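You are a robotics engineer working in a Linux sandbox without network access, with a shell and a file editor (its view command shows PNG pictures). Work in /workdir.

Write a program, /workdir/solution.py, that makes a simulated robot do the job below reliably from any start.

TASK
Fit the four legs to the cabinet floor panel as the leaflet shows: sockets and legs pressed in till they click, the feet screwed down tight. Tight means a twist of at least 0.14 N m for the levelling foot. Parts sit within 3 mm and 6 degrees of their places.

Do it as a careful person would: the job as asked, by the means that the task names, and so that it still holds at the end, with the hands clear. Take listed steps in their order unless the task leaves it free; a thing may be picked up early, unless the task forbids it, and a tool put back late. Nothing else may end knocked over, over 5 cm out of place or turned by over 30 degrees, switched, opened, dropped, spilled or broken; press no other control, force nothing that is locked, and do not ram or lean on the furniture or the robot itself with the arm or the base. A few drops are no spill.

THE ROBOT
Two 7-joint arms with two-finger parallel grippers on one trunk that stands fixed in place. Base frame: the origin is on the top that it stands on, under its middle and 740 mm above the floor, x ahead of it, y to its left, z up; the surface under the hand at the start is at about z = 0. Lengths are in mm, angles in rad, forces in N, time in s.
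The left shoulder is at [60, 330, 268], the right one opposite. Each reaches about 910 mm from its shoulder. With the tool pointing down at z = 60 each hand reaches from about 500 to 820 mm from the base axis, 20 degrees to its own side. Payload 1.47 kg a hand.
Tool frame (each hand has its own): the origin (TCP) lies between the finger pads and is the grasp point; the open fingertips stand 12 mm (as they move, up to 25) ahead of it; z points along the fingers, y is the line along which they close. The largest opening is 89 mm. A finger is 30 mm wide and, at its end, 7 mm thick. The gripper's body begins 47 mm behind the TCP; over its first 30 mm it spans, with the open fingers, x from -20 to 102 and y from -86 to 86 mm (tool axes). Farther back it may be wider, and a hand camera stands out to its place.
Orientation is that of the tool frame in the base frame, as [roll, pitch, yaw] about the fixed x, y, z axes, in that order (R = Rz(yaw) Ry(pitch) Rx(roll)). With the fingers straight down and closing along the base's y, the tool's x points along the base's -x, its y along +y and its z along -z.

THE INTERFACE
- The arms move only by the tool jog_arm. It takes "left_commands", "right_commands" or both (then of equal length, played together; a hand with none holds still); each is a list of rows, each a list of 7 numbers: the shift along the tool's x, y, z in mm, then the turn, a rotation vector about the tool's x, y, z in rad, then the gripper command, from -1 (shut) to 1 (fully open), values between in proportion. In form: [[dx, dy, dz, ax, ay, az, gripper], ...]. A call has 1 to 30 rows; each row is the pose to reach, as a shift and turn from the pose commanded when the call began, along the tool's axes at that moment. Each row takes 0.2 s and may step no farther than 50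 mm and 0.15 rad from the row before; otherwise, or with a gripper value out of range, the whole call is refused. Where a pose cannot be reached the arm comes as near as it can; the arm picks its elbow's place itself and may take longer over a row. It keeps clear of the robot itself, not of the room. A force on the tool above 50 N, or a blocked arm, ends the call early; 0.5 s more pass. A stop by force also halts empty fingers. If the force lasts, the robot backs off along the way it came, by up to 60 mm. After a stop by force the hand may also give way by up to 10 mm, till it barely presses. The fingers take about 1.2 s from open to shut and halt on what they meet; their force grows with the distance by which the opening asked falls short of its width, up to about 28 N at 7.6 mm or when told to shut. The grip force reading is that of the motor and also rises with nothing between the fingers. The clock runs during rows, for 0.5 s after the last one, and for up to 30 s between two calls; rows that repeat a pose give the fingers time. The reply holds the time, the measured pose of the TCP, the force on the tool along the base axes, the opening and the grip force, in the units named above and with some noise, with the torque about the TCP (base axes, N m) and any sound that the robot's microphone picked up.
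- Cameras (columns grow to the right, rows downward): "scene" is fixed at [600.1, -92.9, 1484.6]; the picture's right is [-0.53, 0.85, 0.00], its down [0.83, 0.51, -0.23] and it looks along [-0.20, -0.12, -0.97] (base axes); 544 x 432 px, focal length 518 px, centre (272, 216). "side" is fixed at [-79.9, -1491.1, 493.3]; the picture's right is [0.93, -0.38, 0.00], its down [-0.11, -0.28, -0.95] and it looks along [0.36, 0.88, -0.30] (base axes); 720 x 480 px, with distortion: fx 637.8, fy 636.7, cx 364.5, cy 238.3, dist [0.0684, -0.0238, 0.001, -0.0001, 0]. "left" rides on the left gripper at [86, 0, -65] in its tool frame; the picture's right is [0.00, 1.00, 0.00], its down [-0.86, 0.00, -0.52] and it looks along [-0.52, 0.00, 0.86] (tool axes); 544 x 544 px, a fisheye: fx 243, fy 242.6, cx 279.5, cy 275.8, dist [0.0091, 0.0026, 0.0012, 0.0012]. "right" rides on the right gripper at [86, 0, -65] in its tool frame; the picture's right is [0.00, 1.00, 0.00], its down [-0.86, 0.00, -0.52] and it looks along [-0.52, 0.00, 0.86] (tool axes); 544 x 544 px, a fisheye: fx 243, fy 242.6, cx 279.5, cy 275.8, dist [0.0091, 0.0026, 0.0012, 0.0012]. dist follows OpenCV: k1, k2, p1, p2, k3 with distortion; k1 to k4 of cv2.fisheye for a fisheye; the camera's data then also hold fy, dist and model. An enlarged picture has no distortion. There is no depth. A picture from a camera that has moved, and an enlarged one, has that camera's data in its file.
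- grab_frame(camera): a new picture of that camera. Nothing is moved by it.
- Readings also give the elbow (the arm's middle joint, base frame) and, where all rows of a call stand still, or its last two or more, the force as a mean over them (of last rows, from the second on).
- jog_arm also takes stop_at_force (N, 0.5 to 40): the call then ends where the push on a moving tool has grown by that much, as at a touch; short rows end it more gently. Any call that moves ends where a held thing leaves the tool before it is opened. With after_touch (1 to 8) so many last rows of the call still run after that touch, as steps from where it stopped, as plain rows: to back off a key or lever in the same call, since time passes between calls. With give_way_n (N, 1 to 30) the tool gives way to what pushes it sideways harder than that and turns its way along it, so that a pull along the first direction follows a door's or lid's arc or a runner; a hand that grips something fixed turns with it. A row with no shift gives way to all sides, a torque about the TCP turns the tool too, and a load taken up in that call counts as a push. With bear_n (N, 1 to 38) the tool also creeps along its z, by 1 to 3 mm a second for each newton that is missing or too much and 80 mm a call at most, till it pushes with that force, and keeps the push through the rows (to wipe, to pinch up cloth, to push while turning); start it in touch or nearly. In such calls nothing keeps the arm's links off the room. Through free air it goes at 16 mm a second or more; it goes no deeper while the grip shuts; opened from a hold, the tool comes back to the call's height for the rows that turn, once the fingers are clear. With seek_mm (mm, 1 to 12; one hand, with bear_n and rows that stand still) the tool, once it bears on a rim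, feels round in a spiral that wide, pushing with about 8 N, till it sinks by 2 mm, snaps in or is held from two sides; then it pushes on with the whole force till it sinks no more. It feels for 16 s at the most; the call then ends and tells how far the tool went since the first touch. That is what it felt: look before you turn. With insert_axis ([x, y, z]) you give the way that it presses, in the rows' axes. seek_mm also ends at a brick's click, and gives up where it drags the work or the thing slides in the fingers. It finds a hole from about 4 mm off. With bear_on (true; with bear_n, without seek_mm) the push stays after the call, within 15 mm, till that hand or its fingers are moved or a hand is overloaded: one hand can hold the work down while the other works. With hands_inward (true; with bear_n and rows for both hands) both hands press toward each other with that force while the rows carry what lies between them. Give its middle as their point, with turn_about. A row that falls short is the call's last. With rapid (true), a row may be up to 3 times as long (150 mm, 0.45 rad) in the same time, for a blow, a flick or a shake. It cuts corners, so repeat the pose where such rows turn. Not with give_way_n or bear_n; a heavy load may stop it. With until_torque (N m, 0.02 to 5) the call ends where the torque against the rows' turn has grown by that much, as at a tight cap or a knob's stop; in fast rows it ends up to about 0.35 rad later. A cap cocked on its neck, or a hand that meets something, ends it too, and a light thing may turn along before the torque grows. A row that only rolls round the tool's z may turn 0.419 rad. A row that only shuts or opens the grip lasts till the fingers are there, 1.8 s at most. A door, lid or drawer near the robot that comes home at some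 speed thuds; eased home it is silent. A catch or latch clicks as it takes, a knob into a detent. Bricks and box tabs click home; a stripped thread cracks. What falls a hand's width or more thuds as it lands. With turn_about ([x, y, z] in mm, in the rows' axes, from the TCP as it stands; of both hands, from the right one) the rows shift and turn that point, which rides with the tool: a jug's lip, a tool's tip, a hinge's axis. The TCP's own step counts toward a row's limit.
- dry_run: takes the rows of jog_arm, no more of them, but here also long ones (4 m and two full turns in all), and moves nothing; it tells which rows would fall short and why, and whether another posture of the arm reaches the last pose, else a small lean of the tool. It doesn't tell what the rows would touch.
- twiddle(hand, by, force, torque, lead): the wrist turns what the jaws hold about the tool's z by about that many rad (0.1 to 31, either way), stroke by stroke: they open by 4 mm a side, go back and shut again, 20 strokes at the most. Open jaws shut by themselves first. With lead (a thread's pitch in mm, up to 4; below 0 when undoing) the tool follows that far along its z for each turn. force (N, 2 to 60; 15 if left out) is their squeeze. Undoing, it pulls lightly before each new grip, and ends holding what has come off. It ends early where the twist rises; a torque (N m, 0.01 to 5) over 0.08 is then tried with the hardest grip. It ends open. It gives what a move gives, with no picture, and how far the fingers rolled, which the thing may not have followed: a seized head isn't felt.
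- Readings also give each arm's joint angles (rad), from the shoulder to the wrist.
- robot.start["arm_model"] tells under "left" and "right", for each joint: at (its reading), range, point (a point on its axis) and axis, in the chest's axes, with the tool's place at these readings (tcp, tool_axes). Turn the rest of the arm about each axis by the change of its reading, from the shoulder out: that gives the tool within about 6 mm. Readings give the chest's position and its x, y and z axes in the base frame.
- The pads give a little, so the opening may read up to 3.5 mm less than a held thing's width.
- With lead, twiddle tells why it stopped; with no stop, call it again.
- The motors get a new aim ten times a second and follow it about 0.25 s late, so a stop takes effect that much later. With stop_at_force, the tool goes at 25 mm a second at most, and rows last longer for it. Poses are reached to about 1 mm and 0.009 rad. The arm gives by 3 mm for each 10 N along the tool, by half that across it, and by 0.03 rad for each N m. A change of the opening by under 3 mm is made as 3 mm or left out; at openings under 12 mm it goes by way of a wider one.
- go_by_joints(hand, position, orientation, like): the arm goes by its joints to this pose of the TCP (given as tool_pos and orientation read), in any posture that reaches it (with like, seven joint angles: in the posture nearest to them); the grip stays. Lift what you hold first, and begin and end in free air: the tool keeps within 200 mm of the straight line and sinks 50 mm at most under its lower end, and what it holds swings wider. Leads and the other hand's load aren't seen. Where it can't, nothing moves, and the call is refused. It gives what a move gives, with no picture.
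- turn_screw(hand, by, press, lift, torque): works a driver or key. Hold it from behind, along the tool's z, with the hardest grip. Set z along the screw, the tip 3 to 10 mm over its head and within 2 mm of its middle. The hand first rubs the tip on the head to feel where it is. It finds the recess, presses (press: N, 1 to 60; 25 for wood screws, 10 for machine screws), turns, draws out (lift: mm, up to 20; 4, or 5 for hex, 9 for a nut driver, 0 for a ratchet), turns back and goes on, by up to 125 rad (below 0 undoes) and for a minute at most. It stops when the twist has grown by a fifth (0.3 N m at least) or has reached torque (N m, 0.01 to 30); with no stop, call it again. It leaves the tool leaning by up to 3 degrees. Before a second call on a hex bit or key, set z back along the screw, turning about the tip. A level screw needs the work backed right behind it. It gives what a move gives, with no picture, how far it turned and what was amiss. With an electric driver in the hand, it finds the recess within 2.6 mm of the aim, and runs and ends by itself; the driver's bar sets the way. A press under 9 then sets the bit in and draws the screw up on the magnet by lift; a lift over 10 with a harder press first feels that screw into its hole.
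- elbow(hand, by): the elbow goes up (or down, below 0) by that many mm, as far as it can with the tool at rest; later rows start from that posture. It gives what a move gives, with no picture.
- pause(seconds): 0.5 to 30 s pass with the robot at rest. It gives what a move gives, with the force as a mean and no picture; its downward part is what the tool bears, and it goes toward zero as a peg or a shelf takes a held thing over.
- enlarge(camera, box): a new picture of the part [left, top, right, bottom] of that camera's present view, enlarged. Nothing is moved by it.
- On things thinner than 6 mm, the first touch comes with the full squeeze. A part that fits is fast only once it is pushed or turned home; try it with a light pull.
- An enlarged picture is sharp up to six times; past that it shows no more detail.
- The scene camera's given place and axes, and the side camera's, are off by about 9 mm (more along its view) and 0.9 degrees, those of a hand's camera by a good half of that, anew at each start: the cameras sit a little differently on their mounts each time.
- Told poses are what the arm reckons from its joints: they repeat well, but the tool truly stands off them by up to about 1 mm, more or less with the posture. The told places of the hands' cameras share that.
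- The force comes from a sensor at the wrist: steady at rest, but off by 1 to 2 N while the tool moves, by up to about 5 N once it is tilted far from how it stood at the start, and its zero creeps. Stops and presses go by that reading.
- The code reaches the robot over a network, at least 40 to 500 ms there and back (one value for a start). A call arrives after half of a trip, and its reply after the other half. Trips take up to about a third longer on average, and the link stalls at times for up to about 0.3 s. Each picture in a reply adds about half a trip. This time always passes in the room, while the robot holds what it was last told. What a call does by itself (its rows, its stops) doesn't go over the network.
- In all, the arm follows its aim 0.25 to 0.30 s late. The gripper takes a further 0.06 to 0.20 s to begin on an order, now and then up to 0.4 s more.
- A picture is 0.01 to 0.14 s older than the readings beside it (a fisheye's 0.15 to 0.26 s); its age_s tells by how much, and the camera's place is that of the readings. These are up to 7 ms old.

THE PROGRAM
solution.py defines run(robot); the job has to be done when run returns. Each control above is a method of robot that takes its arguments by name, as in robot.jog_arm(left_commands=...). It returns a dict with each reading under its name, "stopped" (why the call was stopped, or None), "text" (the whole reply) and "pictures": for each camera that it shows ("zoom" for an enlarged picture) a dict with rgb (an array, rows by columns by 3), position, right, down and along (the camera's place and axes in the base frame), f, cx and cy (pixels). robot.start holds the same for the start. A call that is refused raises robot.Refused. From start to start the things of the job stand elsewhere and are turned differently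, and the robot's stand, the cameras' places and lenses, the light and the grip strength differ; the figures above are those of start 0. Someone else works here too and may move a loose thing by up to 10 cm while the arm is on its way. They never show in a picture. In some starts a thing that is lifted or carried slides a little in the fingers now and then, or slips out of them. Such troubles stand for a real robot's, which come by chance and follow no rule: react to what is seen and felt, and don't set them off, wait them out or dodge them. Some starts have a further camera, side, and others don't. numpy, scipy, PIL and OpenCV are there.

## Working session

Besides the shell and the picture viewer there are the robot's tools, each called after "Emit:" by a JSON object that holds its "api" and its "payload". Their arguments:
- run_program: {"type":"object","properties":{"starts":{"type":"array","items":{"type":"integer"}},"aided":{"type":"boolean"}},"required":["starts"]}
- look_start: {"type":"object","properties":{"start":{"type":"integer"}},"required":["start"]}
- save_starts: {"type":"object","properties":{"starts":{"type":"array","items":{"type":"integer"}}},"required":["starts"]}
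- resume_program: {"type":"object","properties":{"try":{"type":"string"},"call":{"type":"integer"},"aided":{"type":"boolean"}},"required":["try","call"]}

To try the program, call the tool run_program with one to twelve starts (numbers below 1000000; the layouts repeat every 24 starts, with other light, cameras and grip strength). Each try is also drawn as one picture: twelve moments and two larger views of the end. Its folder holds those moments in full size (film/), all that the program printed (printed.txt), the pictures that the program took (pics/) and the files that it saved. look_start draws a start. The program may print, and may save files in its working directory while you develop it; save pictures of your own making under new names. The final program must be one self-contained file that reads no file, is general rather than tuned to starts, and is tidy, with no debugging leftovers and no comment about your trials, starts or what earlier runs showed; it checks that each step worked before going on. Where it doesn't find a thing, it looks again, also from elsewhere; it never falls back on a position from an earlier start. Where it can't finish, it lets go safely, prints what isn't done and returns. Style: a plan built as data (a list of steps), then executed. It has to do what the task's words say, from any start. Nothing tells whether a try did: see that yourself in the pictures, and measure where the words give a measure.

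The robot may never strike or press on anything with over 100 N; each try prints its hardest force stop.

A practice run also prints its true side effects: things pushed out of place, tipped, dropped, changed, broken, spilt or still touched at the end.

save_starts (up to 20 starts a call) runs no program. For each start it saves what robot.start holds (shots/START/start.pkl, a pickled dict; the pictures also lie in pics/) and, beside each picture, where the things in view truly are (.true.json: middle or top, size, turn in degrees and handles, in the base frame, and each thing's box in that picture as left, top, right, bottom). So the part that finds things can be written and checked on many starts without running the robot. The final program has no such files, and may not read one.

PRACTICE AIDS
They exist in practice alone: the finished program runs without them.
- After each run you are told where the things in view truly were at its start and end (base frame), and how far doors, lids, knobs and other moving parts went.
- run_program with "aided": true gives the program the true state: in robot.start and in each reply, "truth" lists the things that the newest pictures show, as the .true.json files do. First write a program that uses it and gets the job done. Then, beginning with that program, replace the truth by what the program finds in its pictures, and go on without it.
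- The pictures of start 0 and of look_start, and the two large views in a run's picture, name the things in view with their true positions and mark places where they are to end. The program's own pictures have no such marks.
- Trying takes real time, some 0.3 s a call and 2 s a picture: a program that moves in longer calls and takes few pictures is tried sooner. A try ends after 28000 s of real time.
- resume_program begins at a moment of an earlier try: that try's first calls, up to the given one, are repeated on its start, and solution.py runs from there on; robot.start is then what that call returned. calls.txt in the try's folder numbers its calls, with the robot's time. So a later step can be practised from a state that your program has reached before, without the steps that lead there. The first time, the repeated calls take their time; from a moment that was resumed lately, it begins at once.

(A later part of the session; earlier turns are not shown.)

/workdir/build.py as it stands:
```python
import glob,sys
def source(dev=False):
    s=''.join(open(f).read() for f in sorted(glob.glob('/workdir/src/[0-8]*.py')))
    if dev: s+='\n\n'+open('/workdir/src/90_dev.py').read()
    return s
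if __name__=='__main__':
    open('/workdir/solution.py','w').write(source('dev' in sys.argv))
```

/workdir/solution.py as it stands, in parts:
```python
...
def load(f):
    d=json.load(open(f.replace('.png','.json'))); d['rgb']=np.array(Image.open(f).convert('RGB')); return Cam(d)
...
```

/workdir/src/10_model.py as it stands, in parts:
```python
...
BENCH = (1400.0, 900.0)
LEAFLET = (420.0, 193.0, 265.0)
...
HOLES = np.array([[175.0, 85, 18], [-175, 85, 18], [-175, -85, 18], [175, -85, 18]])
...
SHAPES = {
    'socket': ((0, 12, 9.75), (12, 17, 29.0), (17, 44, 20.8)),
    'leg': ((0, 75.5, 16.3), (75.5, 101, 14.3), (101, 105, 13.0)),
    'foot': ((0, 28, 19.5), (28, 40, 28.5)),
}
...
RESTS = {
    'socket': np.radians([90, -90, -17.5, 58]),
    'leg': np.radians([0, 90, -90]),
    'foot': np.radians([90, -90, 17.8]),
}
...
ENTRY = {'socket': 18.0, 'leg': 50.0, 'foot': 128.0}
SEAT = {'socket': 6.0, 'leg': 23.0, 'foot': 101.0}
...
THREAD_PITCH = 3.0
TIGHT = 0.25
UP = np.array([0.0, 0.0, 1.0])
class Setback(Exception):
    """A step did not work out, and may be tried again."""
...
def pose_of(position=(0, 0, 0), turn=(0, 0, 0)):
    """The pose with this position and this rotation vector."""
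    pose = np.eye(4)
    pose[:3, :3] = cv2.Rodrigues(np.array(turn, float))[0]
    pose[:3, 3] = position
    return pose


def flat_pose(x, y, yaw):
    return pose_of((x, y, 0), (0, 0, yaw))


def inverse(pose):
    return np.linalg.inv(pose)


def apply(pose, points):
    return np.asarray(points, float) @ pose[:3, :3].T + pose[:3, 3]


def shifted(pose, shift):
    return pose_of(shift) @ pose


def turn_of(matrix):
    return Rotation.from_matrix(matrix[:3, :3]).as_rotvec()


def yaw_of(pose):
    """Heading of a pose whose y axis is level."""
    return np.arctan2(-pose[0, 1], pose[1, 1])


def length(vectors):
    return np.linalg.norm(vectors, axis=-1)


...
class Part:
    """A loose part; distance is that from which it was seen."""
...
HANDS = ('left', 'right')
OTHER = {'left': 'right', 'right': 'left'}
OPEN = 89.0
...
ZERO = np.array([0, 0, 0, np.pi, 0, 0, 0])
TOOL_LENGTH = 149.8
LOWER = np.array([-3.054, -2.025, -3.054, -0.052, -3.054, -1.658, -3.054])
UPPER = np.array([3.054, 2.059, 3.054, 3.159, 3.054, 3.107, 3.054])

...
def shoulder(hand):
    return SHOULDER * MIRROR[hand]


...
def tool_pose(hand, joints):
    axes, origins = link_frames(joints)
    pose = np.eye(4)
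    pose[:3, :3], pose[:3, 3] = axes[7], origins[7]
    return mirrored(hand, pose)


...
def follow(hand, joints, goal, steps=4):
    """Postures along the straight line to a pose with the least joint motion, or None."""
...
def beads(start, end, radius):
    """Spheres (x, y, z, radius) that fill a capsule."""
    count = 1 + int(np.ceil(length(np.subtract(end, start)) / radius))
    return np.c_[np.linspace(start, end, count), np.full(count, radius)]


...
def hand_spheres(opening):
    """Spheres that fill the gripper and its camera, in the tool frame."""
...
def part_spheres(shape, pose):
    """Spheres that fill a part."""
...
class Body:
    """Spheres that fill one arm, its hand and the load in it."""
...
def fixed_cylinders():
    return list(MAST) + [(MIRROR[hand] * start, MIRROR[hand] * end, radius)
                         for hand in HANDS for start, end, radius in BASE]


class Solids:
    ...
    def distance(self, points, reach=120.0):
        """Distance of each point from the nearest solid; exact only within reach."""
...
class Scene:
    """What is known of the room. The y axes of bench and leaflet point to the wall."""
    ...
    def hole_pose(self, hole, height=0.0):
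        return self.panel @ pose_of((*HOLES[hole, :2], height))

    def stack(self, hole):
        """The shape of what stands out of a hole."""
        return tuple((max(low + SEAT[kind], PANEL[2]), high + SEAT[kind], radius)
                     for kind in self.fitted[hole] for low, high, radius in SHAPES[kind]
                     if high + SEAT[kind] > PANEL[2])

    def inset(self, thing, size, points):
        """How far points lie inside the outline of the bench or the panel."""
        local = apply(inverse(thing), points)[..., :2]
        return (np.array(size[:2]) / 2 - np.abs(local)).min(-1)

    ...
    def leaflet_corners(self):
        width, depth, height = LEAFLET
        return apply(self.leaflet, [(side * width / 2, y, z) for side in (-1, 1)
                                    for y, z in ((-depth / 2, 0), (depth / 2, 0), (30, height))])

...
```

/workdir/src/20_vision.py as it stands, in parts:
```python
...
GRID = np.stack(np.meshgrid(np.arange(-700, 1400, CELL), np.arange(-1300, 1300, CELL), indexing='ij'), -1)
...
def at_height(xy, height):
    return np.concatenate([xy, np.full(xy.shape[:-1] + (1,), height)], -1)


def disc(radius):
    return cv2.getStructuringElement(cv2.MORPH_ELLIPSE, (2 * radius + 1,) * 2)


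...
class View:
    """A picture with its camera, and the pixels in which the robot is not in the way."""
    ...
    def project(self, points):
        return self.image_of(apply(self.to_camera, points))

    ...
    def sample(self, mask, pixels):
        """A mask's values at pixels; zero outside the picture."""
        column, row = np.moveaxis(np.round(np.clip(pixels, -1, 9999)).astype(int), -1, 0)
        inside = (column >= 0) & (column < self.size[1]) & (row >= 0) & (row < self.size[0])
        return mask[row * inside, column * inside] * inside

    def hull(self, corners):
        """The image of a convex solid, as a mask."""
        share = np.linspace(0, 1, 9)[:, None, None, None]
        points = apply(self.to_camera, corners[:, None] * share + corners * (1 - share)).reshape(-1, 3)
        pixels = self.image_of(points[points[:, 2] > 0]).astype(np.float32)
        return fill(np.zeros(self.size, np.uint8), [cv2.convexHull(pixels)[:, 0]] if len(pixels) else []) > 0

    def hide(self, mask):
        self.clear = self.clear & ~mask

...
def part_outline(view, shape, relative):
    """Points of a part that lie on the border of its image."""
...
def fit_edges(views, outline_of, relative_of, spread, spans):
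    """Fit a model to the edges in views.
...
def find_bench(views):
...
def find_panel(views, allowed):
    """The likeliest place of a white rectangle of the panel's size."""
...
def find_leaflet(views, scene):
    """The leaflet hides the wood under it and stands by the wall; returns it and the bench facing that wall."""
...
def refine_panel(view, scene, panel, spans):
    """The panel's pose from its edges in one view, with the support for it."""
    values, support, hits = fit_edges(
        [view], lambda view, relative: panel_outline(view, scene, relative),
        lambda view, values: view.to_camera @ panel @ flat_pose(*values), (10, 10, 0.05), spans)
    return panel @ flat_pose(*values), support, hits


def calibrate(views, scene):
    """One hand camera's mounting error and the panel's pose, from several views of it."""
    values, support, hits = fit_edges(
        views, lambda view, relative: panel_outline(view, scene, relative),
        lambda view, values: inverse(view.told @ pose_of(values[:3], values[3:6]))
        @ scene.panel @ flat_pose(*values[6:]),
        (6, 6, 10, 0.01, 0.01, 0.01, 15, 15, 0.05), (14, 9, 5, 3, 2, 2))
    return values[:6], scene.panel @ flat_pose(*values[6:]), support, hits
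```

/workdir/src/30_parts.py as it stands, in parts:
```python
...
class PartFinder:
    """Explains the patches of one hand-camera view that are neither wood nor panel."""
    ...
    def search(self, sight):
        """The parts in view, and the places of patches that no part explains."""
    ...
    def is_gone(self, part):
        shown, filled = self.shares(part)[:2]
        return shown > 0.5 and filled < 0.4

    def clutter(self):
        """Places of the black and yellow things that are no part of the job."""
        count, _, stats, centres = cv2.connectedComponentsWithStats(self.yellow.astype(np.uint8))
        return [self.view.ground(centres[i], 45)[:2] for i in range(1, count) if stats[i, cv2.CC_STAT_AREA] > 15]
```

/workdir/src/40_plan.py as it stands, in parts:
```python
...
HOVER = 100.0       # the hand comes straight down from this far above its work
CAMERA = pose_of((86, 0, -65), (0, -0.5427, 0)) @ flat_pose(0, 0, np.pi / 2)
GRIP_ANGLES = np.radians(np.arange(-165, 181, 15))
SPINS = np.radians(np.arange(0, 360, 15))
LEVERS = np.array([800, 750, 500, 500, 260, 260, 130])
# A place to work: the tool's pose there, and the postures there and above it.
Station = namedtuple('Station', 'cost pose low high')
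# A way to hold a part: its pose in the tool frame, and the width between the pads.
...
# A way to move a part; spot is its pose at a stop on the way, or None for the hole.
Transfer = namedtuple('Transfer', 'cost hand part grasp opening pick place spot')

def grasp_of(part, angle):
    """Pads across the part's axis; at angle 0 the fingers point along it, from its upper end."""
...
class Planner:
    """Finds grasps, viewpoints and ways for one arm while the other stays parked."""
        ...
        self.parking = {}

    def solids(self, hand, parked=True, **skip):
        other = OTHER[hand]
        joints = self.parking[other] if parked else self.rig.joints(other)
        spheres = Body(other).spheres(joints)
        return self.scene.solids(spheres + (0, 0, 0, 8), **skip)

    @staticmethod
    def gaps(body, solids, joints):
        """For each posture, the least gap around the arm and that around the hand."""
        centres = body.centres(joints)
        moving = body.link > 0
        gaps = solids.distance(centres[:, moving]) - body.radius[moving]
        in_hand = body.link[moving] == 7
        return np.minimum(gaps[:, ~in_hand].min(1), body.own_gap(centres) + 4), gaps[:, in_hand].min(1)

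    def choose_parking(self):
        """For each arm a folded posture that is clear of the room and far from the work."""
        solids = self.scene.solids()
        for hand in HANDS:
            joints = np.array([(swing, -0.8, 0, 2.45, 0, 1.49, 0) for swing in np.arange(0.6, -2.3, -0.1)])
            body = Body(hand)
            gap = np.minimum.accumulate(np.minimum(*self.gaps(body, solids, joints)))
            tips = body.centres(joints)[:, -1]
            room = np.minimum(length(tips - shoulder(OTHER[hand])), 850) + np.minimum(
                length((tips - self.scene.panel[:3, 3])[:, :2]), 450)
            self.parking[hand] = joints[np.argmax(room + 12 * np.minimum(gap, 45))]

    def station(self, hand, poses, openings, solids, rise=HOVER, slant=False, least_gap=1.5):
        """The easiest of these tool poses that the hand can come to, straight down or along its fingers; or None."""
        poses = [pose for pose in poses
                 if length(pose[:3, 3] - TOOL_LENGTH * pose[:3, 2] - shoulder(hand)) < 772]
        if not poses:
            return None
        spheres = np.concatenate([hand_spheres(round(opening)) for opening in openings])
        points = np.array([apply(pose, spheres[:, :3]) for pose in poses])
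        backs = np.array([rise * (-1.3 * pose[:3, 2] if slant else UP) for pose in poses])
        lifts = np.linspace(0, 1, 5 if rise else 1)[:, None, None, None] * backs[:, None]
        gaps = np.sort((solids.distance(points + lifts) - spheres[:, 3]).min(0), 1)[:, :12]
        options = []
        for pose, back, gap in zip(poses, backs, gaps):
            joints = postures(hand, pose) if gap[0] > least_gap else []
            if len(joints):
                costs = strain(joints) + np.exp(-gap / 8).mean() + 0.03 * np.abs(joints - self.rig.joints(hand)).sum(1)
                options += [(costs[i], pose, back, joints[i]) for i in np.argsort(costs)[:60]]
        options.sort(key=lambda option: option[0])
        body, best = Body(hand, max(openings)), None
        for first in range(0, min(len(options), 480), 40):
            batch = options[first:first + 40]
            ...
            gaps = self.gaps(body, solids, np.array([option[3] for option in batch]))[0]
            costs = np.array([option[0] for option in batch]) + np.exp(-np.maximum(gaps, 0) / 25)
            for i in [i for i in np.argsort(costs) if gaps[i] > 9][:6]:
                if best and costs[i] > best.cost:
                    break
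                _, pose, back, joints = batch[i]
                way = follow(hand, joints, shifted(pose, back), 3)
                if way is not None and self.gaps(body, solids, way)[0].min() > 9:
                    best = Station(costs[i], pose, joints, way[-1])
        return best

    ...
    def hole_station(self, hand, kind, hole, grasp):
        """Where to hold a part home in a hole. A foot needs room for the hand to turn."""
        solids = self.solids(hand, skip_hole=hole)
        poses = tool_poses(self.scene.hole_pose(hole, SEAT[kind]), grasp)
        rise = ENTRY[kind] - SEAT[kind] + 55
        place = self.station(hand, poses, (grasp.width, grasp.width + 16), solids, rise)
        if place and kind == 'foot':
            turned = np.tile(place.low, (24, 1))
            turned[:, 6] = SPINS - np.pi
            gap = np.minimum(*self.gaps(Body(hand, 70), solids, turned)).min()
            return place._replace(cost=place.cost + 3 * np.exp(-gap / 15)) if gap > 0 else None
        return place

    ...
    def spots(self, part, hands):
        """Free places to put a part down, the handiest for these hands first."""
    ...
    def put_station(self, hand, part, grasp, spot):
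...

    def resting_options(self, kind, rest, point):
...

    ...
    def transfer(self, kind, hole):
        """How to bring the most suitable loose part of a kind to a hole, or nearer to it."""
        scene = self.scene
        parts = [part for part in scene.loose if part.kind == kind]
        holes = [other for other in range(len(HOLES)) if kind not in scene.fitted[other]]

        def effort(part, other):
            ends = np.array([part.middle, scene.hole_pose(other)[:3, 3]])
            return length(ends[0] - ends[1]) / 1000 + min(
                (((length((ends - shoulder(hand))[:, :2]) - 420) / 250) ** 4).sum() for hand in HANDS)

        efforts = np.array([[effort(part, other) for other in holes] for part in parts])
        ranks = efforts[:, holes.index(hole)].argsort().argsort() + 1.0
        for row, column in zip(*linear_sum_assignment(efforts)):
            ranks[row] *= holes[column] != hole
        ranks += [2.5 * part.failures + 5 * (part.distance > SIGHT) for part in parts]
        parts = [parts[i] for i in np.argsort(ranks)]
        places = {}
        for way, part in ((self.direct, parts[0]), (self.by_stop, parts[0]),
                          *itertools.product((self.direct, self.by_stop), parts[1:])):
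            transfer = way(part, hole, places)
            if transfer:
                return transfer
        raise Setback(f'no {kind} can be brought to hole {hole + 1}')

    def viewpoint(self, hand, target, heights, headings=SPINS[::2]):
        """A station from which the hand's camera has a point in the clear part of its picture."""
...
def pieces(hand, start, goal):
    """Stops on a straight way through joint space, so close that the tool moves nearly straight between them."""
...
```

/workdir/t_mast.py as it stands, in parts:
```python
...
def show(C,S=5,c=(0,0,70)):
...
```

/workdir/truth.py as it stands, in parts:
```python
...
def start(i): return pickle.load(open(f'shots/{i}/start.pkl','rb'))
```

```bash
cd /workdir; cat > src/50_rig.py <<'EOF'
# -------------------------------------------------------------- the controls

class Rig:
    """The robot's controls, in terms of poses."""

    def __init__(self, robot):
        self.robot = robot
        self.readings = dict(robot.start)
        self.openings = {hand: OPEN for hand in HANDS}
        # Where the hand camera's told place puts the tool, against the tool's own reading.
        self.offsets = {hand: np.zeros(3) for hand in HANDS}

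    def call(self, name, **arguments):
        try:
            reply = getattr(self.robot, name)(**arguments)
        except self.robot.Refused as refusal:
            raise Setback(f'{name} was refused: {refusal}') from None
        self.readings.update(reply)
        return reply

    def joints(self, hand):
        return np.array(self.readings[f'{hand}_joint angles'], float)

    def width(self, hand):
        return self.readings[f'{hand}_gripper_width']

    def pose(self, hand):
        turn = Rotation.from_euler('xyz', self.readings[f'{hand}_orientation']).as_rotvec()
        return pose_of(self.readings[f'{hand}_tool_pos'] + self.offsets[hand], turn)

    def picture(self, camera):
        """A picture taken with the arms at rest."""
        self.call('pause', seconds=0.5)
        picture = self.call('grab_frame', camera=camera)['pictures'][camera]
        if camera in HANDS:
            self.offsets[camera] += picture['position'] - (self.pose(camera) @ CAMERA)[:3, 3]
        return picture

    def jog(self, hand, steps, **options):
        rows = [[*map(float, step), 2 * float(self.openings[hand]) / OPEN - 1] for step in steps]
        return self.call('jog_arm', **{f'{hand}_commands': rows}, **options)

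    def move(self, hand, goal, stride=30.0, **options):
        """Go straight to a pose."""
        way = inverse(self.pose(hand)) @ goal
        step = np.append(way[:3, 3], turn_of(way))
        count = min(int(max(length(step[:3]) / stride, length(step[3:]) / 0.12)) + 1, 30)
        return self.jog(hand, np.outer(np.arange(1, count + 1) / count, step), **options)

    def shift(self, hand, shift, **options):
        return self.move(hand, shifted(self.pose(hand), shift), **options)

    def roll(self, hand, last_joint):
        """Turn the hand about its own axis till the last joint reads so."""
        turn = (last_joint - self.joints(hand)[6]) * MIRROR[hand][1]
        count = int(abs(turn) / 0.3) + 1
        return self.jog(hand, np.outer(np.arange(1, count + 1) / count, (0, 0, 0, 0, 0, turn)))

    def grip(self, hand, opening):
        self.openings[hand] = opening
        return self.jog(hand, np.zeros((1, 6)))

    def bear(self, hand, force, rows=3, **options):
        """Press straight down."""
        down = [float(value) for value in -self.pose(hand)[2, :3]]
        return self.jog(hand, np.zeros((rows, 6)), bear_n=force, insert_axis=down, **options)

    def go(self, hand, joints):
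        pose = tool_pose(hand, joints)
        return self.call('go_by_joints', hand=hand, position=pose[:3, 3].tolist(), like=joints.tolist(),
                         orientation=Rotation.from_matrix(pose[:3, :3]).as_euler('xyz').tolist())


def clicked(reply):
    return bool(re.search('snap|click', str(reply.get('heard', ''))))


EOF
grep -rh "heard" runs/*/printed.txt | grep -o "heard[^|]*" | sort | uniq -c; grep -h "joints allow" runs/*/printed.txt | head -2 | cut -c1-300; head -30 runs/005_start0/calls.txt | cut -c1-200
```

```text
      2 heard: snap 
   t: 1.0 | left_tool_pos: [387.3, -51.1, 299.7] | left_orientation: [3.142, 0.0, -3.141] | left_force: [0.2, -0.1, 0.1] | left_moment: [0.01, 0.04, 0.0] | left_gripper_width: 89.0 | left_grasp_force: 0.1 | left_joint angles: [0.766, 0.079, 0.099, 1.742, -0.007, 1.321, -2.274] | left_elbow: [111.1, 
dict_keys(['stopped', 'text', 't', 'left_tool_pos', 'left_orientation', 'left_force', 'left_moment', 'left_gripper_width', 'left_grasp_force', 'left_joint angles', 'left_elbow', 'right_tool_pos', 'right_orientation', 'right_force', 'right_moment', 'right_gripper_width', 'right_grasp_force', 'right_j
1 1.8 s go_by_joints
2 3.4 s go_by_joints
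3 4.4 s jog_arm
4 6.8 s jog_arm
5 7.8 s jog_arm
6 9.4 s jog_arm
7 10.6 s jog_arm
8 10.8 s grab_frame
9 12.2 s jog_arm
10 20.0 s jog_arm
11 21.1 s pause
12 21.2 s grab_frame
13 21.3 s enlarge
14 22.8 s jog_arm
15 24.0 s jog_arm
16 24.1 s grab_frame
17 29.7 s go_by_joints
18 29.8 s grab_frame
19 30.9 s jog_arm
20 33.1 s jog_arm
21 34.5 s jog_arm
22 34.6 s grab_frame
23 34.8 s enlarge
24 36.2 s jog_arm
25 39.4 s go_by_joints
26 40.8 s jog_arm
27 40.9 s grab_frame
28 41.0 s enlarge
29 42.4 s jog_arm
30 45.9 s jog_arm
```

```bash
cd /workdir; python3 - <<'EOF'
import re
s=open('src/50_rig.py').read()
s=s.replace("""        self.offsets = {hand: np.zeros(3) for hand in HANDS}
""","""        self.offsets = {hand: np.zeros(3) for hand in HANDS}
        self.clicks = 0
""")
s=s.replace("""        self.readings.update(reply)
        return reply
""","""        self.readings.update(reply)
        self.clicks += len(re.findall('snap|click', str(reply.get('heard', ''))))
        return reply
""")
s=s[:s.index('def clicked')]
open('src/50_rig.py','w').write(s)

s=open('src/40_plan.py').read()
s=s.replace("""# A place to work: the tool's pose there, and the postures there and above it.
Station = namedtuple('Station', 'cost pose low high')""","""# A place to work: the tool's pose there, the way back from it, and the postures at both ends of that.
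Station = namedtuple('Station', 'cost pose back low high')""")
s=s.replace("best = Station(costs[i], pose, joints, way[-1])","best = Station(costs[i], pose, back, joints, way[-1])")
old=s[s.index("        spheres = np.concatenate([hand_spheres(round(opening)) for opening in openings])"):s.index("        options = []\n        for pose, back, gap")]
s=s.replace(old,"""        backs = np.array([rise * (-1.3 * pose[:3, 2] if slant else UP) for pose in poses])
        gaps = self.hand_gaps(poses, backs, openings, solids)
""")
s=s.replace("""    def choose_parking(self):""","""    @staticmethod
    def hand_gaps(poses, backs, openings, solids):
        \"\"\"For each pose, the dozen least gaps around the hand there and on its way back.\"\"\"
        spheres = np.concatenate([hand_spheres(round(opening)) for opening in openings])
        points = np.array([apply(pose, spheres[:, :3]) for pose in poses])
        lifts = np.linspace(0, 1, 5 if np.any(backs) else 1)[:, None, None, None] * np.array(backs)[:, None]
        return np.sort((solids.distance(points + lifts) - spheres[:, 3]).min(0), 1)[:, :12]

    def choose_parking(self):""")
s=re.sub(r"        print\('DBG'.*\n","",s)
open('src/40_plan.py','w').write(s)

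s=open('src/20_vision.py').read()
s=s.replace('''def calibrate(views, scene):''','''def refine_hold(view, shape, held):
    """A part's pose in the hand from its edges, with the support for it. It can slide and pivot between the pads."""
    tool = view.to_camera @ view.told @ inverse(CAMERA)

    def moved(values):
        return pose_of((values[0], 0, values[1] + 10), (0, values[2], 0)) @ shifted(held, -10 * UP)

    values, support, hits = fit_edges(
        [view], lambda view, relative: part_outline(view, shape, relative),
        lambda view, values: tool @ moved(values), (2, 2, 0.05), (16, 9, 4, 2))
    return moved(values), support, hits


def seat_error(view, scene, hole):
    """How far the topmost part in a hole stands over its seat, with the support for it."""
    shape = scene.stack(hole)[-2:]
    values, support, _ = fit_edges(
        [view], lambda view, relative: part_outline(view, shape, relative),
        lambda view, values: view.to_camera @ scene.hole_pose(hole, values[0]), (5,), (12, 6, 3, 2))
    return values[0], support


def calibrate(views, scene):''')
open('src/20_vision.py','w').write(s)
EOF
cat > src/60_job.py <<'EOF'
# ------------------------------------------------------------------- the job

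NEAR = 340.0        # a part that was seen from nearer than this can be taken
TOUCH = 5.0         # N
PUSH = 38.0         # N
Load = namedtuple('Load', 'hand part grasp')


def overlap(one, other):
    """Whether two sightings are of the same part, because they take up the same room."""
    a, b = (part_spheres(part.shape, part.pose) for part in (one, other))
    return (length(a[:, None, :3] - b[:, :3]) < 0.7 * (a[:, 3:] + b[:, 3])).any()


class Job:
    """The steps of the plan. Each checks its result, and raises Setback if it is wanting."""

    def __init__(self, robot):
        self.rig, self.scene = Rig(robot), Scene()
        self.planner = Planner(self.scene, self.rig)
        self.mounts = {camera: np.zeros(6) for camera in (*HANDS, 'scene')}
        self.load = None
        self.fast = set()
        self.seen = np.zeros(GRID.shape[:2], bool)
        self.doubts = []
        self.early_views = [self.view(camera, robot.start['pictures'][camera]) for camera in self.mounts]

    # Looking

    def body(self, hand):
        if self.load and self.load.hand == hand:
            return Body(hand, self.rig.width(hand), part_spheres(self.load.part.shape, self.load.grasp.pose))
        return Body(hand, self.rig.width(hand))

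    def view(self, camera, picture, show_load=False):
        bodies = [Body(hand, self.rig.width(hand)) if show_load else self.body(hand) for hand in HANDS]
        spheres = [body.spheres(self.rig.joints(body.hand)) for body in bodies]
        spheres += [beads(start, end, radius) for start, end, radius in fixed_cylinders() if end[2] > 20]
        return View(camera, picture, np.concatenate(spheres), self.mounts[camera])

    def look(self, camera):
        return self.view(camera, self.rig.picture(camera))

    def map_room(self):
        scene, views = self.scene, self.early_views
        scene.bench = find_bench(views)
        scene.panel = find_panel(views, scene.inset(scene.bench, BENCH, at_height(GRID, 0)) > 100)
        scene.leaflet, scene.bench = find_leaflet(views, scene)

    def follow_panel(self, view):
        """Bring the panel's pose up to date; tells whether this view shows it well."""
        scene = self.scene
        view.hide(view.hull(scene.leaflet_corners()))
        panel, support, hits = refine_panel(view, scene, scene.panel, (12, 6, 3, 2))
        if support < 0.45 and hits > 50 * support:
            guess = find_panel([view, self.look('scene')], length(GRID - scene.panel[:2, 3]) < 160)
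            guess = guess @ flat_pose(0, 0, np.pi * round((yaw_of(scene.panel) - yaw_of(guess)) / np.pi))
            panel, support, hits = refine_panel(view, scene, guess, (24, 14, 6, 3, 2))
        if support < 0.45 or hits < 45:
            return False
        scene.panel = panel
        return True

    def notice(self, view):
        """Bring the list of loose parts up to date."""
        scene, eye = self.scene, view.pose[:3, 3]
        finder = PartFinder(view, scene)
        cells = at_height(GRID, 20)
        shown = view.sample(finder.known, view.project(cells)) & (length(cells - eye) < 0.8 * SIGHT)
        self.seen |= shown
        scene.loose = [part for part in scene.loose
                       if length(part.middle - eye) > max(part.distance, 0.8 * SIGHT) or not finder.is_gone(part)]
        parts, doubts = finder.search(SIGHT)
        for part in parts:
            same = [old for old in scene.loose if overlap(old, part)]
            if all(part.distance < max(old.distance, NEAR) for old in same):
                part.failures = max((old.failures for old in same), default=0)
                scene.loose = [old for old in scene.loose if old not in same] + [part]
        self.doubts += doubts
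        scene.clutter += [xy for xy in finder.clutter() if all(length(xy - old) > 40 for old in scene.clutter)]
        return parts

    def observe(self, hand):
        view = self.look(hand)
        self.follow_panel(view)
        return self.notice(view)

    def visit(self, point, heights=(170, 240)):
        """Look at a place with the hand that gets there best; tells whether one does."""
        stations = [(self.planner.viewpoint(hand, point, heights), hand) for hand in HANDS]
        stations = [(station.cost + 0.5 * self.is_parked(hand), station, hand) for station, hand in stations if station]
        if not stations:
            return False
        _, station, hand = min(stations, key=lambda option: option[0])
        self.go_empty(hand, station.low)
        self.observe(hand)
        return True

    def unseen_place(self):
        """The middle of the largest stretch of bench that has not been looked at, or None."""
        scene, cells = self.scene, at_height(GRID, 0)
        possible = (scene.inset(scene.bench, BENCH, cells) > 40) & (scene.inset(scene.leaflet, LEAFLET, cells) < 0)
        reach = np.minimum(*(length(GRID - shoulder(hand)[:2]) for hand in HANDS))
        possible &= (reach > 70) & (reach < 950) & (length(GRID) > 60)
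        unseen = cv2.erode((possible & ~self.seen).astype(np.float32), disc(1))
        amount = cv2.GaussianBlur(unseen, (0, 0), 7) * unseen * np.exp(-length(cells - scene.panel[:3, 3]) / 400)
        return cells.reshape(-1, 3)[np.argmax(amount)] if amount.any() else None

    def lacking(self, kind):
        """How many more parts of a kind there have to be."""
        return (sum(kind not in fitted for fitted in self.scene.fitted)
                - sum(part.kind == kind and part.distance < 0.8 * SIGHT for part in self.scene.loose))

    def search(self, kinds):
        """Look round till all the parts of these kinds are known."""
        scene, visited = self.scene, []
        for _ in range(16):
            if all(self.lacking(kind) <= 0 for kind in kinds):
                return
            known = [part.middle for part in scene.loose if part.distance < 0.8 * SIGHT]
            leads = [part.middle for part in scene.loose if part.distance >= 0.8 * SIGHT]
            leads += [doubt for doubt in self.doubts if all(length(doubt - place) > 60 for place in known)]
            leads = [lead for lead in leads if all(length(lead - place) > 70 for place in visited)]
            place = leads[0] if leads else self.unseen_place()
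            if place is None:
                break
            visited.append(place)
            self.seen |= length(GRID - place[:2]) < 50
            self.visit(place)
        self.seen[:] = False
        self.doubts = []

    # Moving

    def confirm(self, hand, reply):
        """Make sure that a move through free air went through, and that the load is still in the hand."""
        if reply['stopped']:
            self.rig.call('pause', seconds=1.0)
        self.confirm_load(hand)
        if reply['stopped']:
            raise Setback(f"the {hand} arm stopped: {reply['stopped']}")

    def confirm_load(self, hand):
        if self.load and self.load.hand == hand and self.rig.width(hand) < self.load.grasp.width - 8:
            kind, self.load = self.load.part.kind, None
            self.seen[:] = False
            self.doubts = [self.rig.pose(hand)[:3, 3] * (1, 1, 0)]
            raise Setback(f'a {kind} has slipped out of the {hand} hand')

    def travel(self, hand, goal):
        rig = self.rig
        for _ in range(4):
            if np.abs(rig.joints(hand) - goal).max() < 0.02:
                return
            route = self.planner.route(self.body(hand), goal)
            for stop in [stop for a, b in zip(route, route[1:]) for stop in pieces(hand, a, b)]:
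                self.confirm(hand, rig.go(hand, stop))
                if np.abs(rig.joints(hand) - stop).max() > 0.3:
                    break
            else:
                return
        raise Setback(f'the {hand} arm does not take up the posture asked for')

    def is_parked(self, hand):
        return np.abs(self.rig.joints(hand) - self.planner.parking[hand]).max() < 0.3

    def park(self, hand):
        if not self.is_parked(hand):
            self.travel(hand, self.planner.parking[hand])

    def go_empty(self, hand, goal):
        """Bring a hand to a posture and open it, with the other one out of its way."""
        self.park(OTHER[hand])
        self.travel(hand, goal)
        if self.rig.openings[hand] < OPEN:
            self.rig.grip(hand, OPEN)

    def let_go(self, hand, back):
        width, self.load = self.rig.width(hand), None
        self.rig.grip(hand, min(width + 16, OPEN))
        self.confirm(hand, self.rig.shift(hand, back))

    # Handling

    def take(self, transfer):
        rig, scene, planner = self.rig, self.scene, self.planner
        hand, planned, grasp, pick = transfer.hand, transfer.part, transfer.grasp, transfer.pick
        planned.failures += 1
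        self.go_empty(hand, pick.high)
        if not any(overlap(part, planned) and part.distance < NEAR for part in self.observe(hand)) and planned in scene.loose:
            self.visit(planned.middle, (130, 180))
            if planned in scene.loose:
                scene.loose.remove(planned)
            self.go_empty(hand, pick.high)
        part = min(scene.loose, key=lambda part: length(part.middle - planned.middle), default=planned)
        change = part.pose @ inverse(planned.pose)
        goal = change @ pick.pose
        if part not in scene.loose or (part.kind, part.rest) != (planned.kind, planned.rest):
            raise Setback(f'the {planned.kind} is not where it was')
        if length(part.middle - planned.middle) > 25 or length(turn_of(change)) > 0.3 or planner.hand_gaps(
                [goal], [pick.back], (grasp.width, transfer.opening), planner.solids(hand, skip_part=part)).min() < 0:
            part.failures -= 1
            raise Setback(f'the {part.kind} has to be taken in another way')
        rig.openings[hand] = transfer.opening
        rig.move(hand, shifted(goal, 0.6 * pick.back), stride=10)
        if rig.move(hand, goal, stop_at_force=TOUCH + 1)['stopped']:
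            rig.move(hand, shifted(goal, pick.back))
            raise Setback(f'the hand met something on its way to the {part.kind}')
        held = inverse(rig.pose(hand)) @ part.pose
        rig.grip(hand, 0.0)
        if abs(rig.width(hand) - grasp.width) > 4.5:
            rig.grip(hand, max(transfer.opening, rig.width(hand)))
            rig.shift(hand, pick.back)
            raise Setback(f'the fingers did not close on the {part.kind}')
        # The fingers centre the part between them.
        held = pose_of((held[0, 3], 0, held[2, 3]), (0, np.arctan2(held[0, 2], held[2, 2]), 0))
        scene.loose.remove(part)
        self.load = Load(hand, part, grasp._replace(pose=held))
        self.confirm(hand, rig.shift(hand, pick.back, stride=20))

    def put_down(self, place):
        rig, (hand, part, grasp) = self.rig, self.load
        self.travel(hand, place.high)
        rig.move(hand, shifted(place.pose, -4 * UP), stop_at_force=TOUCH)
        self.confirm_load(hand)
        part.pose = place.pose @ grasp.pose
        part.rest = int(np.argmin(np.abs(np.sin(RESTS[part.kind]) - part.pose[2, 2])))
        self.scene.loose.append(part)
        self.let_go(hand, place.back)

    def aim(self, hole):
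        """Look at hole and load; returns the tool's pose that holds the part upright there, its end at height 0."""
        rig, (hand, part, grasp) = self.rig, self.load
        picture = rig.picture(hand)
        self.confirm_load(hand)
        held, support, hits = refine_hold(self.view(hand, picture, show_load=True), part.shape, grasp.pose)
        if support > 0.45 and hits > 15:
            self.load = Load(hand, part, grasp._replace(pose=held))
        if not self.follow_panel(self.view(hand, picture)):
            raise Setback('the panel is not where it was')
        pose = rig.pose(hand) @ self.load.grasp.pose
        lean = np.cross(pose[:3, 2], UP)
        pose = pose_of(turn=lean / np.sinc(np.arcsin(length(lean)) / np.pi)) @ pose
        pose[:3, 3] = self.scene.hole_pose(hole)[:3, 3]
        return pose @ inverse(self.load.grasp.pose)

    def insert(self, place, hole):
        """Lower the load into a hole, feeling for it where need be."""
        rig, (hand, part, _) = self.rig, self.load
        entry = ENTRY[part.kind]

        def height():
            return (rig.pose(hand) @ self.load.grasp.pose)[2, 3]

        for _ in range(4):
            self.travel(hand, place.high)
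            goal = self.aim(hole)
            if length(goal[:2, 3] - place.pose[:2, 3]) < 20 and length(turn_of(inverse(goal) @ place.pose)) < 0.2:
                rig.move(hand, shifted(goal, (entry + 35) * UP), stride=10)
                if not rig.move(hand, shifted(goal, (entry + 5) * UP), stop_at_force=TOUCH)['stopped']:
                    rig.move(hand, shifted(goal, (entry + 4) * UP))
                    rig.move(hand, shifted(goal, (SEAT[part.kind] - 3) * UP), stride=3, stop_at_force=TOUCH)
                self.confirm_load(hand)
                if abs(height() - entry) < 4:
                    rig.bear(hand, 10 if part.kind == 'foot' else PUSH, seek_mm=5)
                    self.confirm_load(hand)
                if height() < entry - 6:
                    return
                self.confirm(hand, rig.shift(hand, 50 * UP))
            place = self.planner.hole_station(hand, part.kind, hole, self.load.grasp)
            if not place:
                break
        raise Setback(f'the {part.kind} does not go into hole {hole + 1}')

    def press(self, hand, clicks):
        """Press down till there is a further click."""
        for _ in range(2):
            if self.rig.clicks == clicks:
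                self.rig.bear(hand, PUSH, rows=15)
        return self.rig.clicks > clicks

    def screw(self, hand):
        """Turn the foot between the fingers till it is tight."""
        rig, self.load = self.rig, None
        for _ in range(3):
            reply = rig.call('twiddle', hand=hand, by=31, force=20, torque=TIGHT, lead=THREAD_PITCH)
            rig.openings[hand] = rig.width(hand)
            if reply['stopped'] or rig.pose(hand)[2, 3] < SEAT['foot'] + 28:
                break
        return 'rose to the torque' in str(reply['stopped'])

    def fasten_again(self, kind, hole):
        """Press a part that stands in its hole home from above, or screw it down."""
        rig, planner = self.rig, self.planner
        grasp = grasp_of(Part(kind, 0, np.eye(4)), 0.0)
        places = [(planner.hole_station(hand, kind, hole, grasp), hand) for hand in HANDS]
        if not any(place for place, _ in places):
            raise Setback(f'no hand reaches hole {hole + 1} from above')
        place, hand = min((option for option in places if option[0]), key=lambda option: option[0].cost)
        self.go_empty(hand, place.high)
        rig.shift(hand, 35 * UP)
        if not self.follow_panel(self.look(hand)):
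            raise Setback('the panel is not where it was')
        goal = place.pose.copy()
        goal[:2, 3] = self.scene.hole_pose(hole)[:2, 3]
        rig.openings[hand] = {'socket': 30.0, 'leg': 13.0, 'foot': OPEN}[kind]
        rig.move(hand, shifted(goal, place.back), stride=5)
        rig.move(hand, shifted(goal, 4 * UP), stop_at_force=TOUCH)
        return hand, self.screw(hand) if kind == 'foot' else self.press(hand, rig.clicks)

    # The steps

    def survey(self):
        """Turn each hand once round to find the bench, the leaflet and the panel; then park the arms."""
        rig, planner = self.rig, self.planner
        self.map_room()
        for hand in HANDS:
            rise = planner.rise_to_turn(hand)
            if rise is not None:
                self.confirm(hand, rig.shift(hand, rise * UP))
                for last_joint in np.array([2.35, 0.8, -0.8, -2.35]) * np.copysign(1, rig.joints(hand)[6]):
                    self.confirm(hand, rig.roll(hand, last_joint))
                    self.early_views.append(self.look(hand))
        self.map_room()
        planner.choose_parking()
        for hand in sorted(HANDS, key=lambda hand: -length(rig.pose(hand)[:3, 3] - shoulder(OTHER[hand]))):
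            self.park(hand)
        self.early_views.append(self.look('scene'))
        self.map_room()

    def calibrate(self, hand):
        """Find how a hand's camera sits on its mount, by looking at the panel from all sides."""
        scene = self.scene
        holes = apply(scene.panel, HOLES)
        middle, nearest = holes.mean(0), holes[np.argmin(length(holes - shoulder(hand)))]
        target = middle + (nearest - middle) * np.clip((length((middle - shoulder(hand))[:2]) - 430) / 200, 0, 1)
        views = []
        for quarter, heights in enumerate(((150, 190), (220, 260)) * 2):
            station = self.planner.viewpoint(hand, target, heights, quarter * np.pi / 2 + np.array([-0.3, 0, 0.3]))
            if station:
                self.go_empty(hand, station.low)
                views.append(self.look(hand))
                views[-1].hide(views[-1].hull(scene.leaflet_corners()))
        if not views:
            raise Setback(f'the {hand} hand does not get to see the panel')
        mount, panel, support, hits = calibrate(views, scene)
        if support < 0.55 or hits < 120:
            self.early_views = self.early_views[-8:] + views + [self.look('scene')]
            self.map_room()
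            raise Setback(f'the {hand} camera does not find the edges of the panel')
        self.mounts[hand], scene.panel = mount, panel
        self.early_views += views
        for view in self.early_views:
            view.mount(self.mounts[view.camera])
        scene.leaflet = find_leaflet(self.early_views, scene)[0]

    def find_parts(self):
        while self.early_views:
            view = self.early_views.pop()
            if view.camera in HANDS:
                view.hide(view.hull(self.scene.leaflet_corners()))
                self.notice(view)
        self.search(SHAPES)

    def fit(self, kind, hole):
        """Bring a part to a hole, make it fast, and see that it sits at its height."""
        rig, scene = self.rig, self.scene
        if kind in scene.fitted[hole]:
            hand, fast = self.fasten_again(kind, hole)
        else:
            for _ in range(4):
                self.search([kind])
                transfer = self.planner.transfer(kind, hole)
                self.take(transfer)
                if transfer.spot is None:
                    break
                self.put_down(transfer.place)
            else:
                raise Setback(f'no {kind} has come to lie handy')
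            hand, clicks = transfer.hand, rig.clicks
            self.insert(transfer.place, hole)
            scene.fitted[hole].append(kind)
            fast = self.screw(hand) if kind == 'foot' else self.press(hand, clicks)
        self.let_go(hand, 90 * UP)
        rig.grip(hand, OPEN)
        view = self.look(hand)
        self.follow_panel(view)
        error, support = seat_error(view, scene, hole)
        self.notice(view)
        if not fast:
            raise Setback(f'the {kind} in hole {hole + 1} is not fast')

    def clear_hands(self):
        for hand in sorted(HANDS, key=self.is_parked):
            self.park(hand)

    def recover(self):
        """After a setback, put down whatever is in the hand."""
        if self.load:
            hand, part, grasp = self.load
            for point, rest in itertools.product(self.planner.spots(part, [hand]), dict.fromkeys((0, part.rest))):
                for spot in self.planner.resting_options(part.kind, rest, point):
                    place = self.planner.put_station(hand, part, grasp, spot)
                    if place:
                        return self.put_down(place)
            raise Setback(f'there is no place for the {part.kind}')


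Step = namedtuple('Step', 'text action arguments')
PLAN = [
    Step('find the panel', Job.survey, ()),
    *(Step(f'calibrate the {hand} camera', Job.calibrate, (hand,)) for hand in HANDS),
    Step('find the parts', Job.find_parts, ()),
    *(Step(f'press in socket {hole + 1}', Job.fit, ('socket', hole)) for hole in range(len(HOLES))),
    *(Step(f'press in leg {hole + 1}', Job.fit, ('leg', hole)) for hole in range(len(HOLES))),
    *(Step(f'screw down foot {hole + 1}', Job.fit, ('foot', hole)) for hole in range(len(HOLES))),
    Step('take the hands away', Job.clear_hands, ()),
]
ATTEMPTS = 8


def carry_out(job, step):
    """Try a step till it works; tells whether it did."""
    for _ in range(ATTEMPTS):
        try:
            job.recover()
            step.action(job, *step.arguments)
            return True
        except Setback as setback:
            print(f'{step.text}: {setback}')
    return False


def run(robot):
    job = Job(robot)
    for number, step in enumerate(PLAN):
        if not carry_out(job, step):
            print('Not done:', '; '.join(step.text for step in PLAN[number:]))
            return
        print('Done:', step.text)
EOF
python3 - <<'EOF'
s=open('/workdir/src/40_plan.py').read()
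s=s.replace("""    def choose_parking(self):""","""    def rise_to_turn(self, hand):
        \"\"\"How far a hand should rise to be turned once round, or None if there is no room for that.\"\"\"
        joints, solids = self.rig.joints(hand), self.solids(hand, parked=False)
        tool = tool_pose(hand, joints)
        for height in (350, 320, 290):
            rise = max(height - tool[2, 3], 0)
            way = follow(hand, joints, shifted(tool, rise * UP))
            if way is not None and self.turning_gap(Body(hand), solids, way[-1]) > 12:
                return rise
        return None

    def turning_gap(self, body, solids, joints):
        turned = np.tile(joints, (len(SPINS), 1))
        turned[:, 6] = SPINS - np.pi
        return np.minimum(*self.gaps(body, solids, turned)).min()

    def choose_parking(self):""")
s=s.replace("""            turned = np.tile(place.low, (24, 1))
            turned[:, 6] = SPINS - np.pi
            gap = np.minimum(*self.gaps(Body(hand, 70), solids, turned)).min()
""","""            gap = self.turning_gap(Body(hand, 70), solids, place.low)
""")
s=s.replace("""        parts = [part for part in scene.loose if part.kind == kind]
""","""        parts = [part for part in scene.loose if part.kind == kind]
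        if not parts:
            raise Setback(f'no {kind} is to be seen')
""")
s=s.replace("""CAMERA = pose_of((86, 0, -65), (0, -0.5427, 0)) @ flat_pose(0, 0, np.pi / 2)
""","")
open('/workdir/src/40_plan.py','w').write(s)
s=open('/workdir/src/10_model.py').read()
s=s.replace("""TOOL_LENGTH = 149.8
""","""TOOL_LENGTH = 149.8
CAMERA = pose_of((86, 0, -65), (0, -0.5427, 0)) @ flat_pose(0, 0, np.pi / 2)
""")
open('/workdir/src/10_model.py','w').write(s)
EOF
cat > src/90_dev.py <<'EOF'
# ---- development logging only
import time as _time
np.set_printoptions(suppress=True, linewidth=220, precision=2)
_T0 = _time.time()
_N = [0, 0]
_KIND = {'corner socket': 'socket', 'threaded leg': 'leg', 'levelling foot': 'foot'}
_TRUTH = [None]
_call = Rig.call
def _logged(self, name, **k):
    t = _time.time(); _N[0] += 1
    hand = k.get('hand') or ('left' if 'left_commands' in k else 'right' if 'right_commands' in k else None)
    try:
        r = _call(self, name, **k)
    except Setback as e:
        print(f'  #{_N[0]} {name} REFUSED', e, k); raise
    if 'truth' in r: _TRUTH[0] = r['truth']
    if name == 'grab_frame':
        _N[1] += 1; print(f'  #{_N[0]} pic {_N[1]} {k["camera"]}')
    elif hand:
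        o = {a: b for a, b in k.items() if a in ('stop_at_force', 'bear_n', 'seek_mm', 'by', 'torque')}
        p = self.pose(hand)
        line = f'  #{_N[0]} t{r["t"]:.0f} {name[:3]} {hand[0]} {p[:3,3].round(1)} tilt{np.degrees(np.arccos(np.clip(-p[2,2],-1,1))):.0f} w{self.width(hand)} F{r[hand+"_force"]} {o or ""}'
        if name == 'go_by_joints':
            line += f' q{self.joints(hand)} dq{np.abs(self.joints(hand)-k["like"]).max():.2f} dp{length(p[:3,3]-k["position"]):.1f}'
        for key in r:
            if key in ('heard', 'fingers rolled', 'strokes') or 'since the first' in key: line += f' {key[-14:]}={r[key]}'
        if r['stopped']: line += ' STOP ' + str(r['stopped'])[:130].replace('the force on the tool changed by as much as was asked', 'touch').split('; the commanded')[0]
        print(line)
    elif r.get('heard'): print('  heard', r['heard'])
    return r
Rig.call = _logged
def _wrap(owner, name, show):
    f = owner[name] if isinstance(owner, dict) else getattr(owner, name)
    def g(*a, **k):
        t = _time.time(); r = f(*a, **k); s = show(r, *a, **k)
        if s: print(f'    {name} ({_time.time()-t:.1f}s)', s)
        return r
    if isinstance(owner, dict): owner[name] = g
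    else: setattr(owner, name, g)
def _flat(p): return f'({p[0,3]:.1f},{p[1,3]:.1f},{np.degrees(yaw_of(p)):.1f})'
def _part(p):
    s = f'{p.kind[0]}{p.rest}({p.middle[0]:.0f},{p.middle[1]:.0f}' + ('' if p.standing else f',{np.degrees(yaw_of(p.pose)):.0f}') + f')r{p.distance:.0f}'
    things = [t for t in _TRUTH[0] or [] if t['name'] in _KIND]
    if things:
        t = min(things, key=lambda t: length(p.middle[:2] - t['centre'][:2]))
        s += f'e{length(p.middle[:2] - t["centre"][:2]):.1f}' + ('' if _KIND[t['name']] == p.kind else '!!')
    return s
_G = globals()
_wrap(Job, 'map_room', lambda r, j: f'bench{_flat(j.scene.bench)} panel{_flat(j.scene.panel)} leaflet{_flat(j.scene.leaflet)}')
_wrap(_G, 'calibrate', lambda r, v, s: f'{len(v)} views mount {r[0][:3]} {np.degrees(r[0][3:])} panel{_flat(r[1])} sup {r[2]:.2f} hits {r[3]:.0f}')
_wrap(_G, 'refine_panel', lambda r, v, s, p, sp: f'{_flat(r[0])} moved {length(apply(r[0],HOLES)-apply(p,HOLES)).max():.1f} sup {r[1]:.2f} hits {r[2]:.0f}')
_wrap(_G, 'refine_hold', lambda r, v, s, h: f'end {h[:3,3]} d {r[0][:3,3]-h[:3,3]} tilt {np.degrees(turn_of(r[0]@inverse(h))[1]):.1f} sup {r[1]:.2f} hits {r[2]:.0f}')
_wrap(_G, 'seat_error', lambda r, *a: f'{r[0]:.1f} sup {r[1]:.2f}')
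_wrap(Job, 'notice', lambda r, j, v: ' '.join(map(_part, r)) + f' | loose {"".join(sorted(p.kind[0] for p in j.scene.loose))} doubts {len(j.doubts)}')
_wrap(Job, 'visit', lambda r, j, p, *a: f'{p.round()} {r}')
_wrap(Planner, 'transfer', lambda r, p, k, h: f'{r.hand} {_part(r.part)} angle {np.degrees(r.grasp.angle):.0f} open {r.opening} cost {r.cost:.1f} hole {p.scene.hole_pose(h)[:2,3]} spot {None if r.spot is None else r.spot[:3,3]}')
_carry = carry_out
def carry_out(job, step):
    print(f'== {step.text} (call {_N[0]}, real {_time.time()-_T0:.0f}s)')
    return _carry(job, step)
EOF
python3 build.py dev; python3 -c "exec(open('solution.py').read())" && wc -l solution.py
```

```text
1911 solution.py
```

Emit:
{"api": "run_program", "payload": {"starts": [18], "aided": true}}

```text
start 18: the program ran to its end; ended at 501 s after 260 calls; force stops 0; side effects: lg foot0 is still touched; picture: runs/014_start18/film.png
truly, at the start (base frame, mm): cabinet floor panel middle [340.0, 50.0, 9.0], turned -90.0 degrees; corner socket middle [302.0, 351.0, 22.0], turned 99.0 degrees; threaded leg middle [516.0, 453.0, 16.0], turned -27.0 degrees; levelling foot middle [92.0, 200.0, 20.0], turned -161.0 degrees; corner socket middle [350.0, -424.0, 22.0], turned -75.0 degrees; threaded leg middle [138.0, -171.0, 16.0], turned -119.0 degrees; levelling foot middle [301.0, -248.0, 20.0], turned -150.0 degrees; corner socket middle [305.0, 536.0, 22.0], turned 45.0 degrees; threaded leg middle [566.0, 366.0, 16.0], turned -18.0 degrees; levelling foot middle [401.0, 411.0, 20.0], turned 71.0 degrees; corner socket middle [571.0, -277.0, 22.0], turned 175.0 degrees; threaded leg middle [518.0, -155.0, 16.0], turned 73.0 degrees; levelling foot middle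 [525.0, -388.0, 20.0], turned 160.0 degrees; leaflet middle [688.0, 21.0, 133.0], turned -82.0 degrees
truly, at the end (base frame, mm): cabinet floor panel middle [339.0, 50.0, 9.0], turned -90.0 degrees; corner socket middle [254.0, 225.0, 28.0], turned -155.0 degrees; threaded leg middle [254.0, 225.0, 76.0], turned -30.0 degrees; levelling foot middle [274.0, 51.0, 190.0], turned -165.0 degrees; corner socket middle [254.0, -125.0, 28.0], turned 45.0 degrees; threaded leg middle [424.0, 225.0, 76.0], turned -33.0 degrees; levelling foot middle [301.0, -248.0, 20.0], turned -150.0 degrees; corner socket middle [424.0, 225.0, 28.0], turned -15.0 degrees; threaded leg middle [424.0, -125.0, 76.0], turned 62.0 degrees; levelling foot middle [401.0, 411.0, 20.0], turned 71.0 degrees; corner socket middle [424.0, -125.0, 28.0], turned -152.0 degrees; threaded leg middle [254.0, -125.0, 76.0], turned -15.0 degrees; levelling foot middle [525.0, -388.0, 20.0], turned 160.0 degrees; leaflet middle [688.0, 21.0, 133.0], turned -82.0 degrees
here; nothing moved {'hand': 'left', 'position': [514.5975466063975, 252.0634918892831, 253.55238882119852], 'like': [0.31793692632876475, -0.3938232654465534, -0.12387711317680028, 2.630408235032002, 1.0951585740103342, 0.22813396405899722, -0.4211966978945767], 'orientation': [2.42573484724699, -0.4640962868648464, 0.5704273580238451]}
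screw down foot 1: go_by_joints was refused: it found no way there; nothing moved
  #257 go_by_joints REFUSED go_by_joints was refused: it found no way there; nothing moved {'hand': 'left', 'position': [514.5975466063975, 252.0634918892831, 253.55238882119852], 'like': [0.31793692632876475, -0.3938232654465534, -0.12387711317680028, 2.630408235032002, 1.0951585740103342, 0.22813396405899722, -0.4211966978945767], 'orientation': [2.42573484724699, -0.4640962868648464, 0.5704273580238451]}
screw down foot 1: go_by_joints was refused: it found no way there; nothing moved
  #258 go_by_joints REFUSED go_by_joints was refused: it found no way there; nothing moved {'hand': 'left', 'position': [514.5975466063975, 252.0634918892831, 253.55238882119852], 'like': [0.31793692632876475, -0.3938232654465534, -0.12387711317680028, 2.630408235032002, 1.0951585740103342, 0.22813396405899722, -0.4211966978945767], 'orientation': [2.42573484724699, -0.4640962868648464, 0.5704273580238451]}
screw down foot 1: go_by_joints was refused: it found no way there; nothing moved
  #259 go_by_joints REFUSED go_by_joints was refused: it found no way there; nothing moved {'hand': 'left', 'position': [514.5975466063975, 252.0634918892831, 253.55238882119852], 'like': [0.31793692632876475, -0.3938232654465534, -0.12387711317680028, 2.630408235032002, 1.0951585740103342, 0.22813396405899722, -0.4211966978945767], 'orientation': [2.42573484724699, -0.4640962868648464, 0.5704273580238451]}
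screw down foot 1: go_by_joints was refused: it found no way there; nothing moved
  #260 go_by_joints REFUSED go_by_joints was refused: it found no way there; nothing moved {'hand': 'left', 'position': [514.5975466063975, 252.0634918892831, 253.55238882119852], 'like': [0.31793692632876475, -0.3938232654465534, -0.12387711317680028, 2.630408235032002, 1.0951585740103342, 0.22813396405899722, -0.4211966978945767], 'orientation': [2.42573484724699, -0.4640962868648464, 0.5704273580238451]}
screw down foot 1: go_by_joints was refused: it found no way there; nothing moved
Not done: screw down foot 1; screw down foot 2; screw down foot 3; screw down foot 4; take the hands away
```

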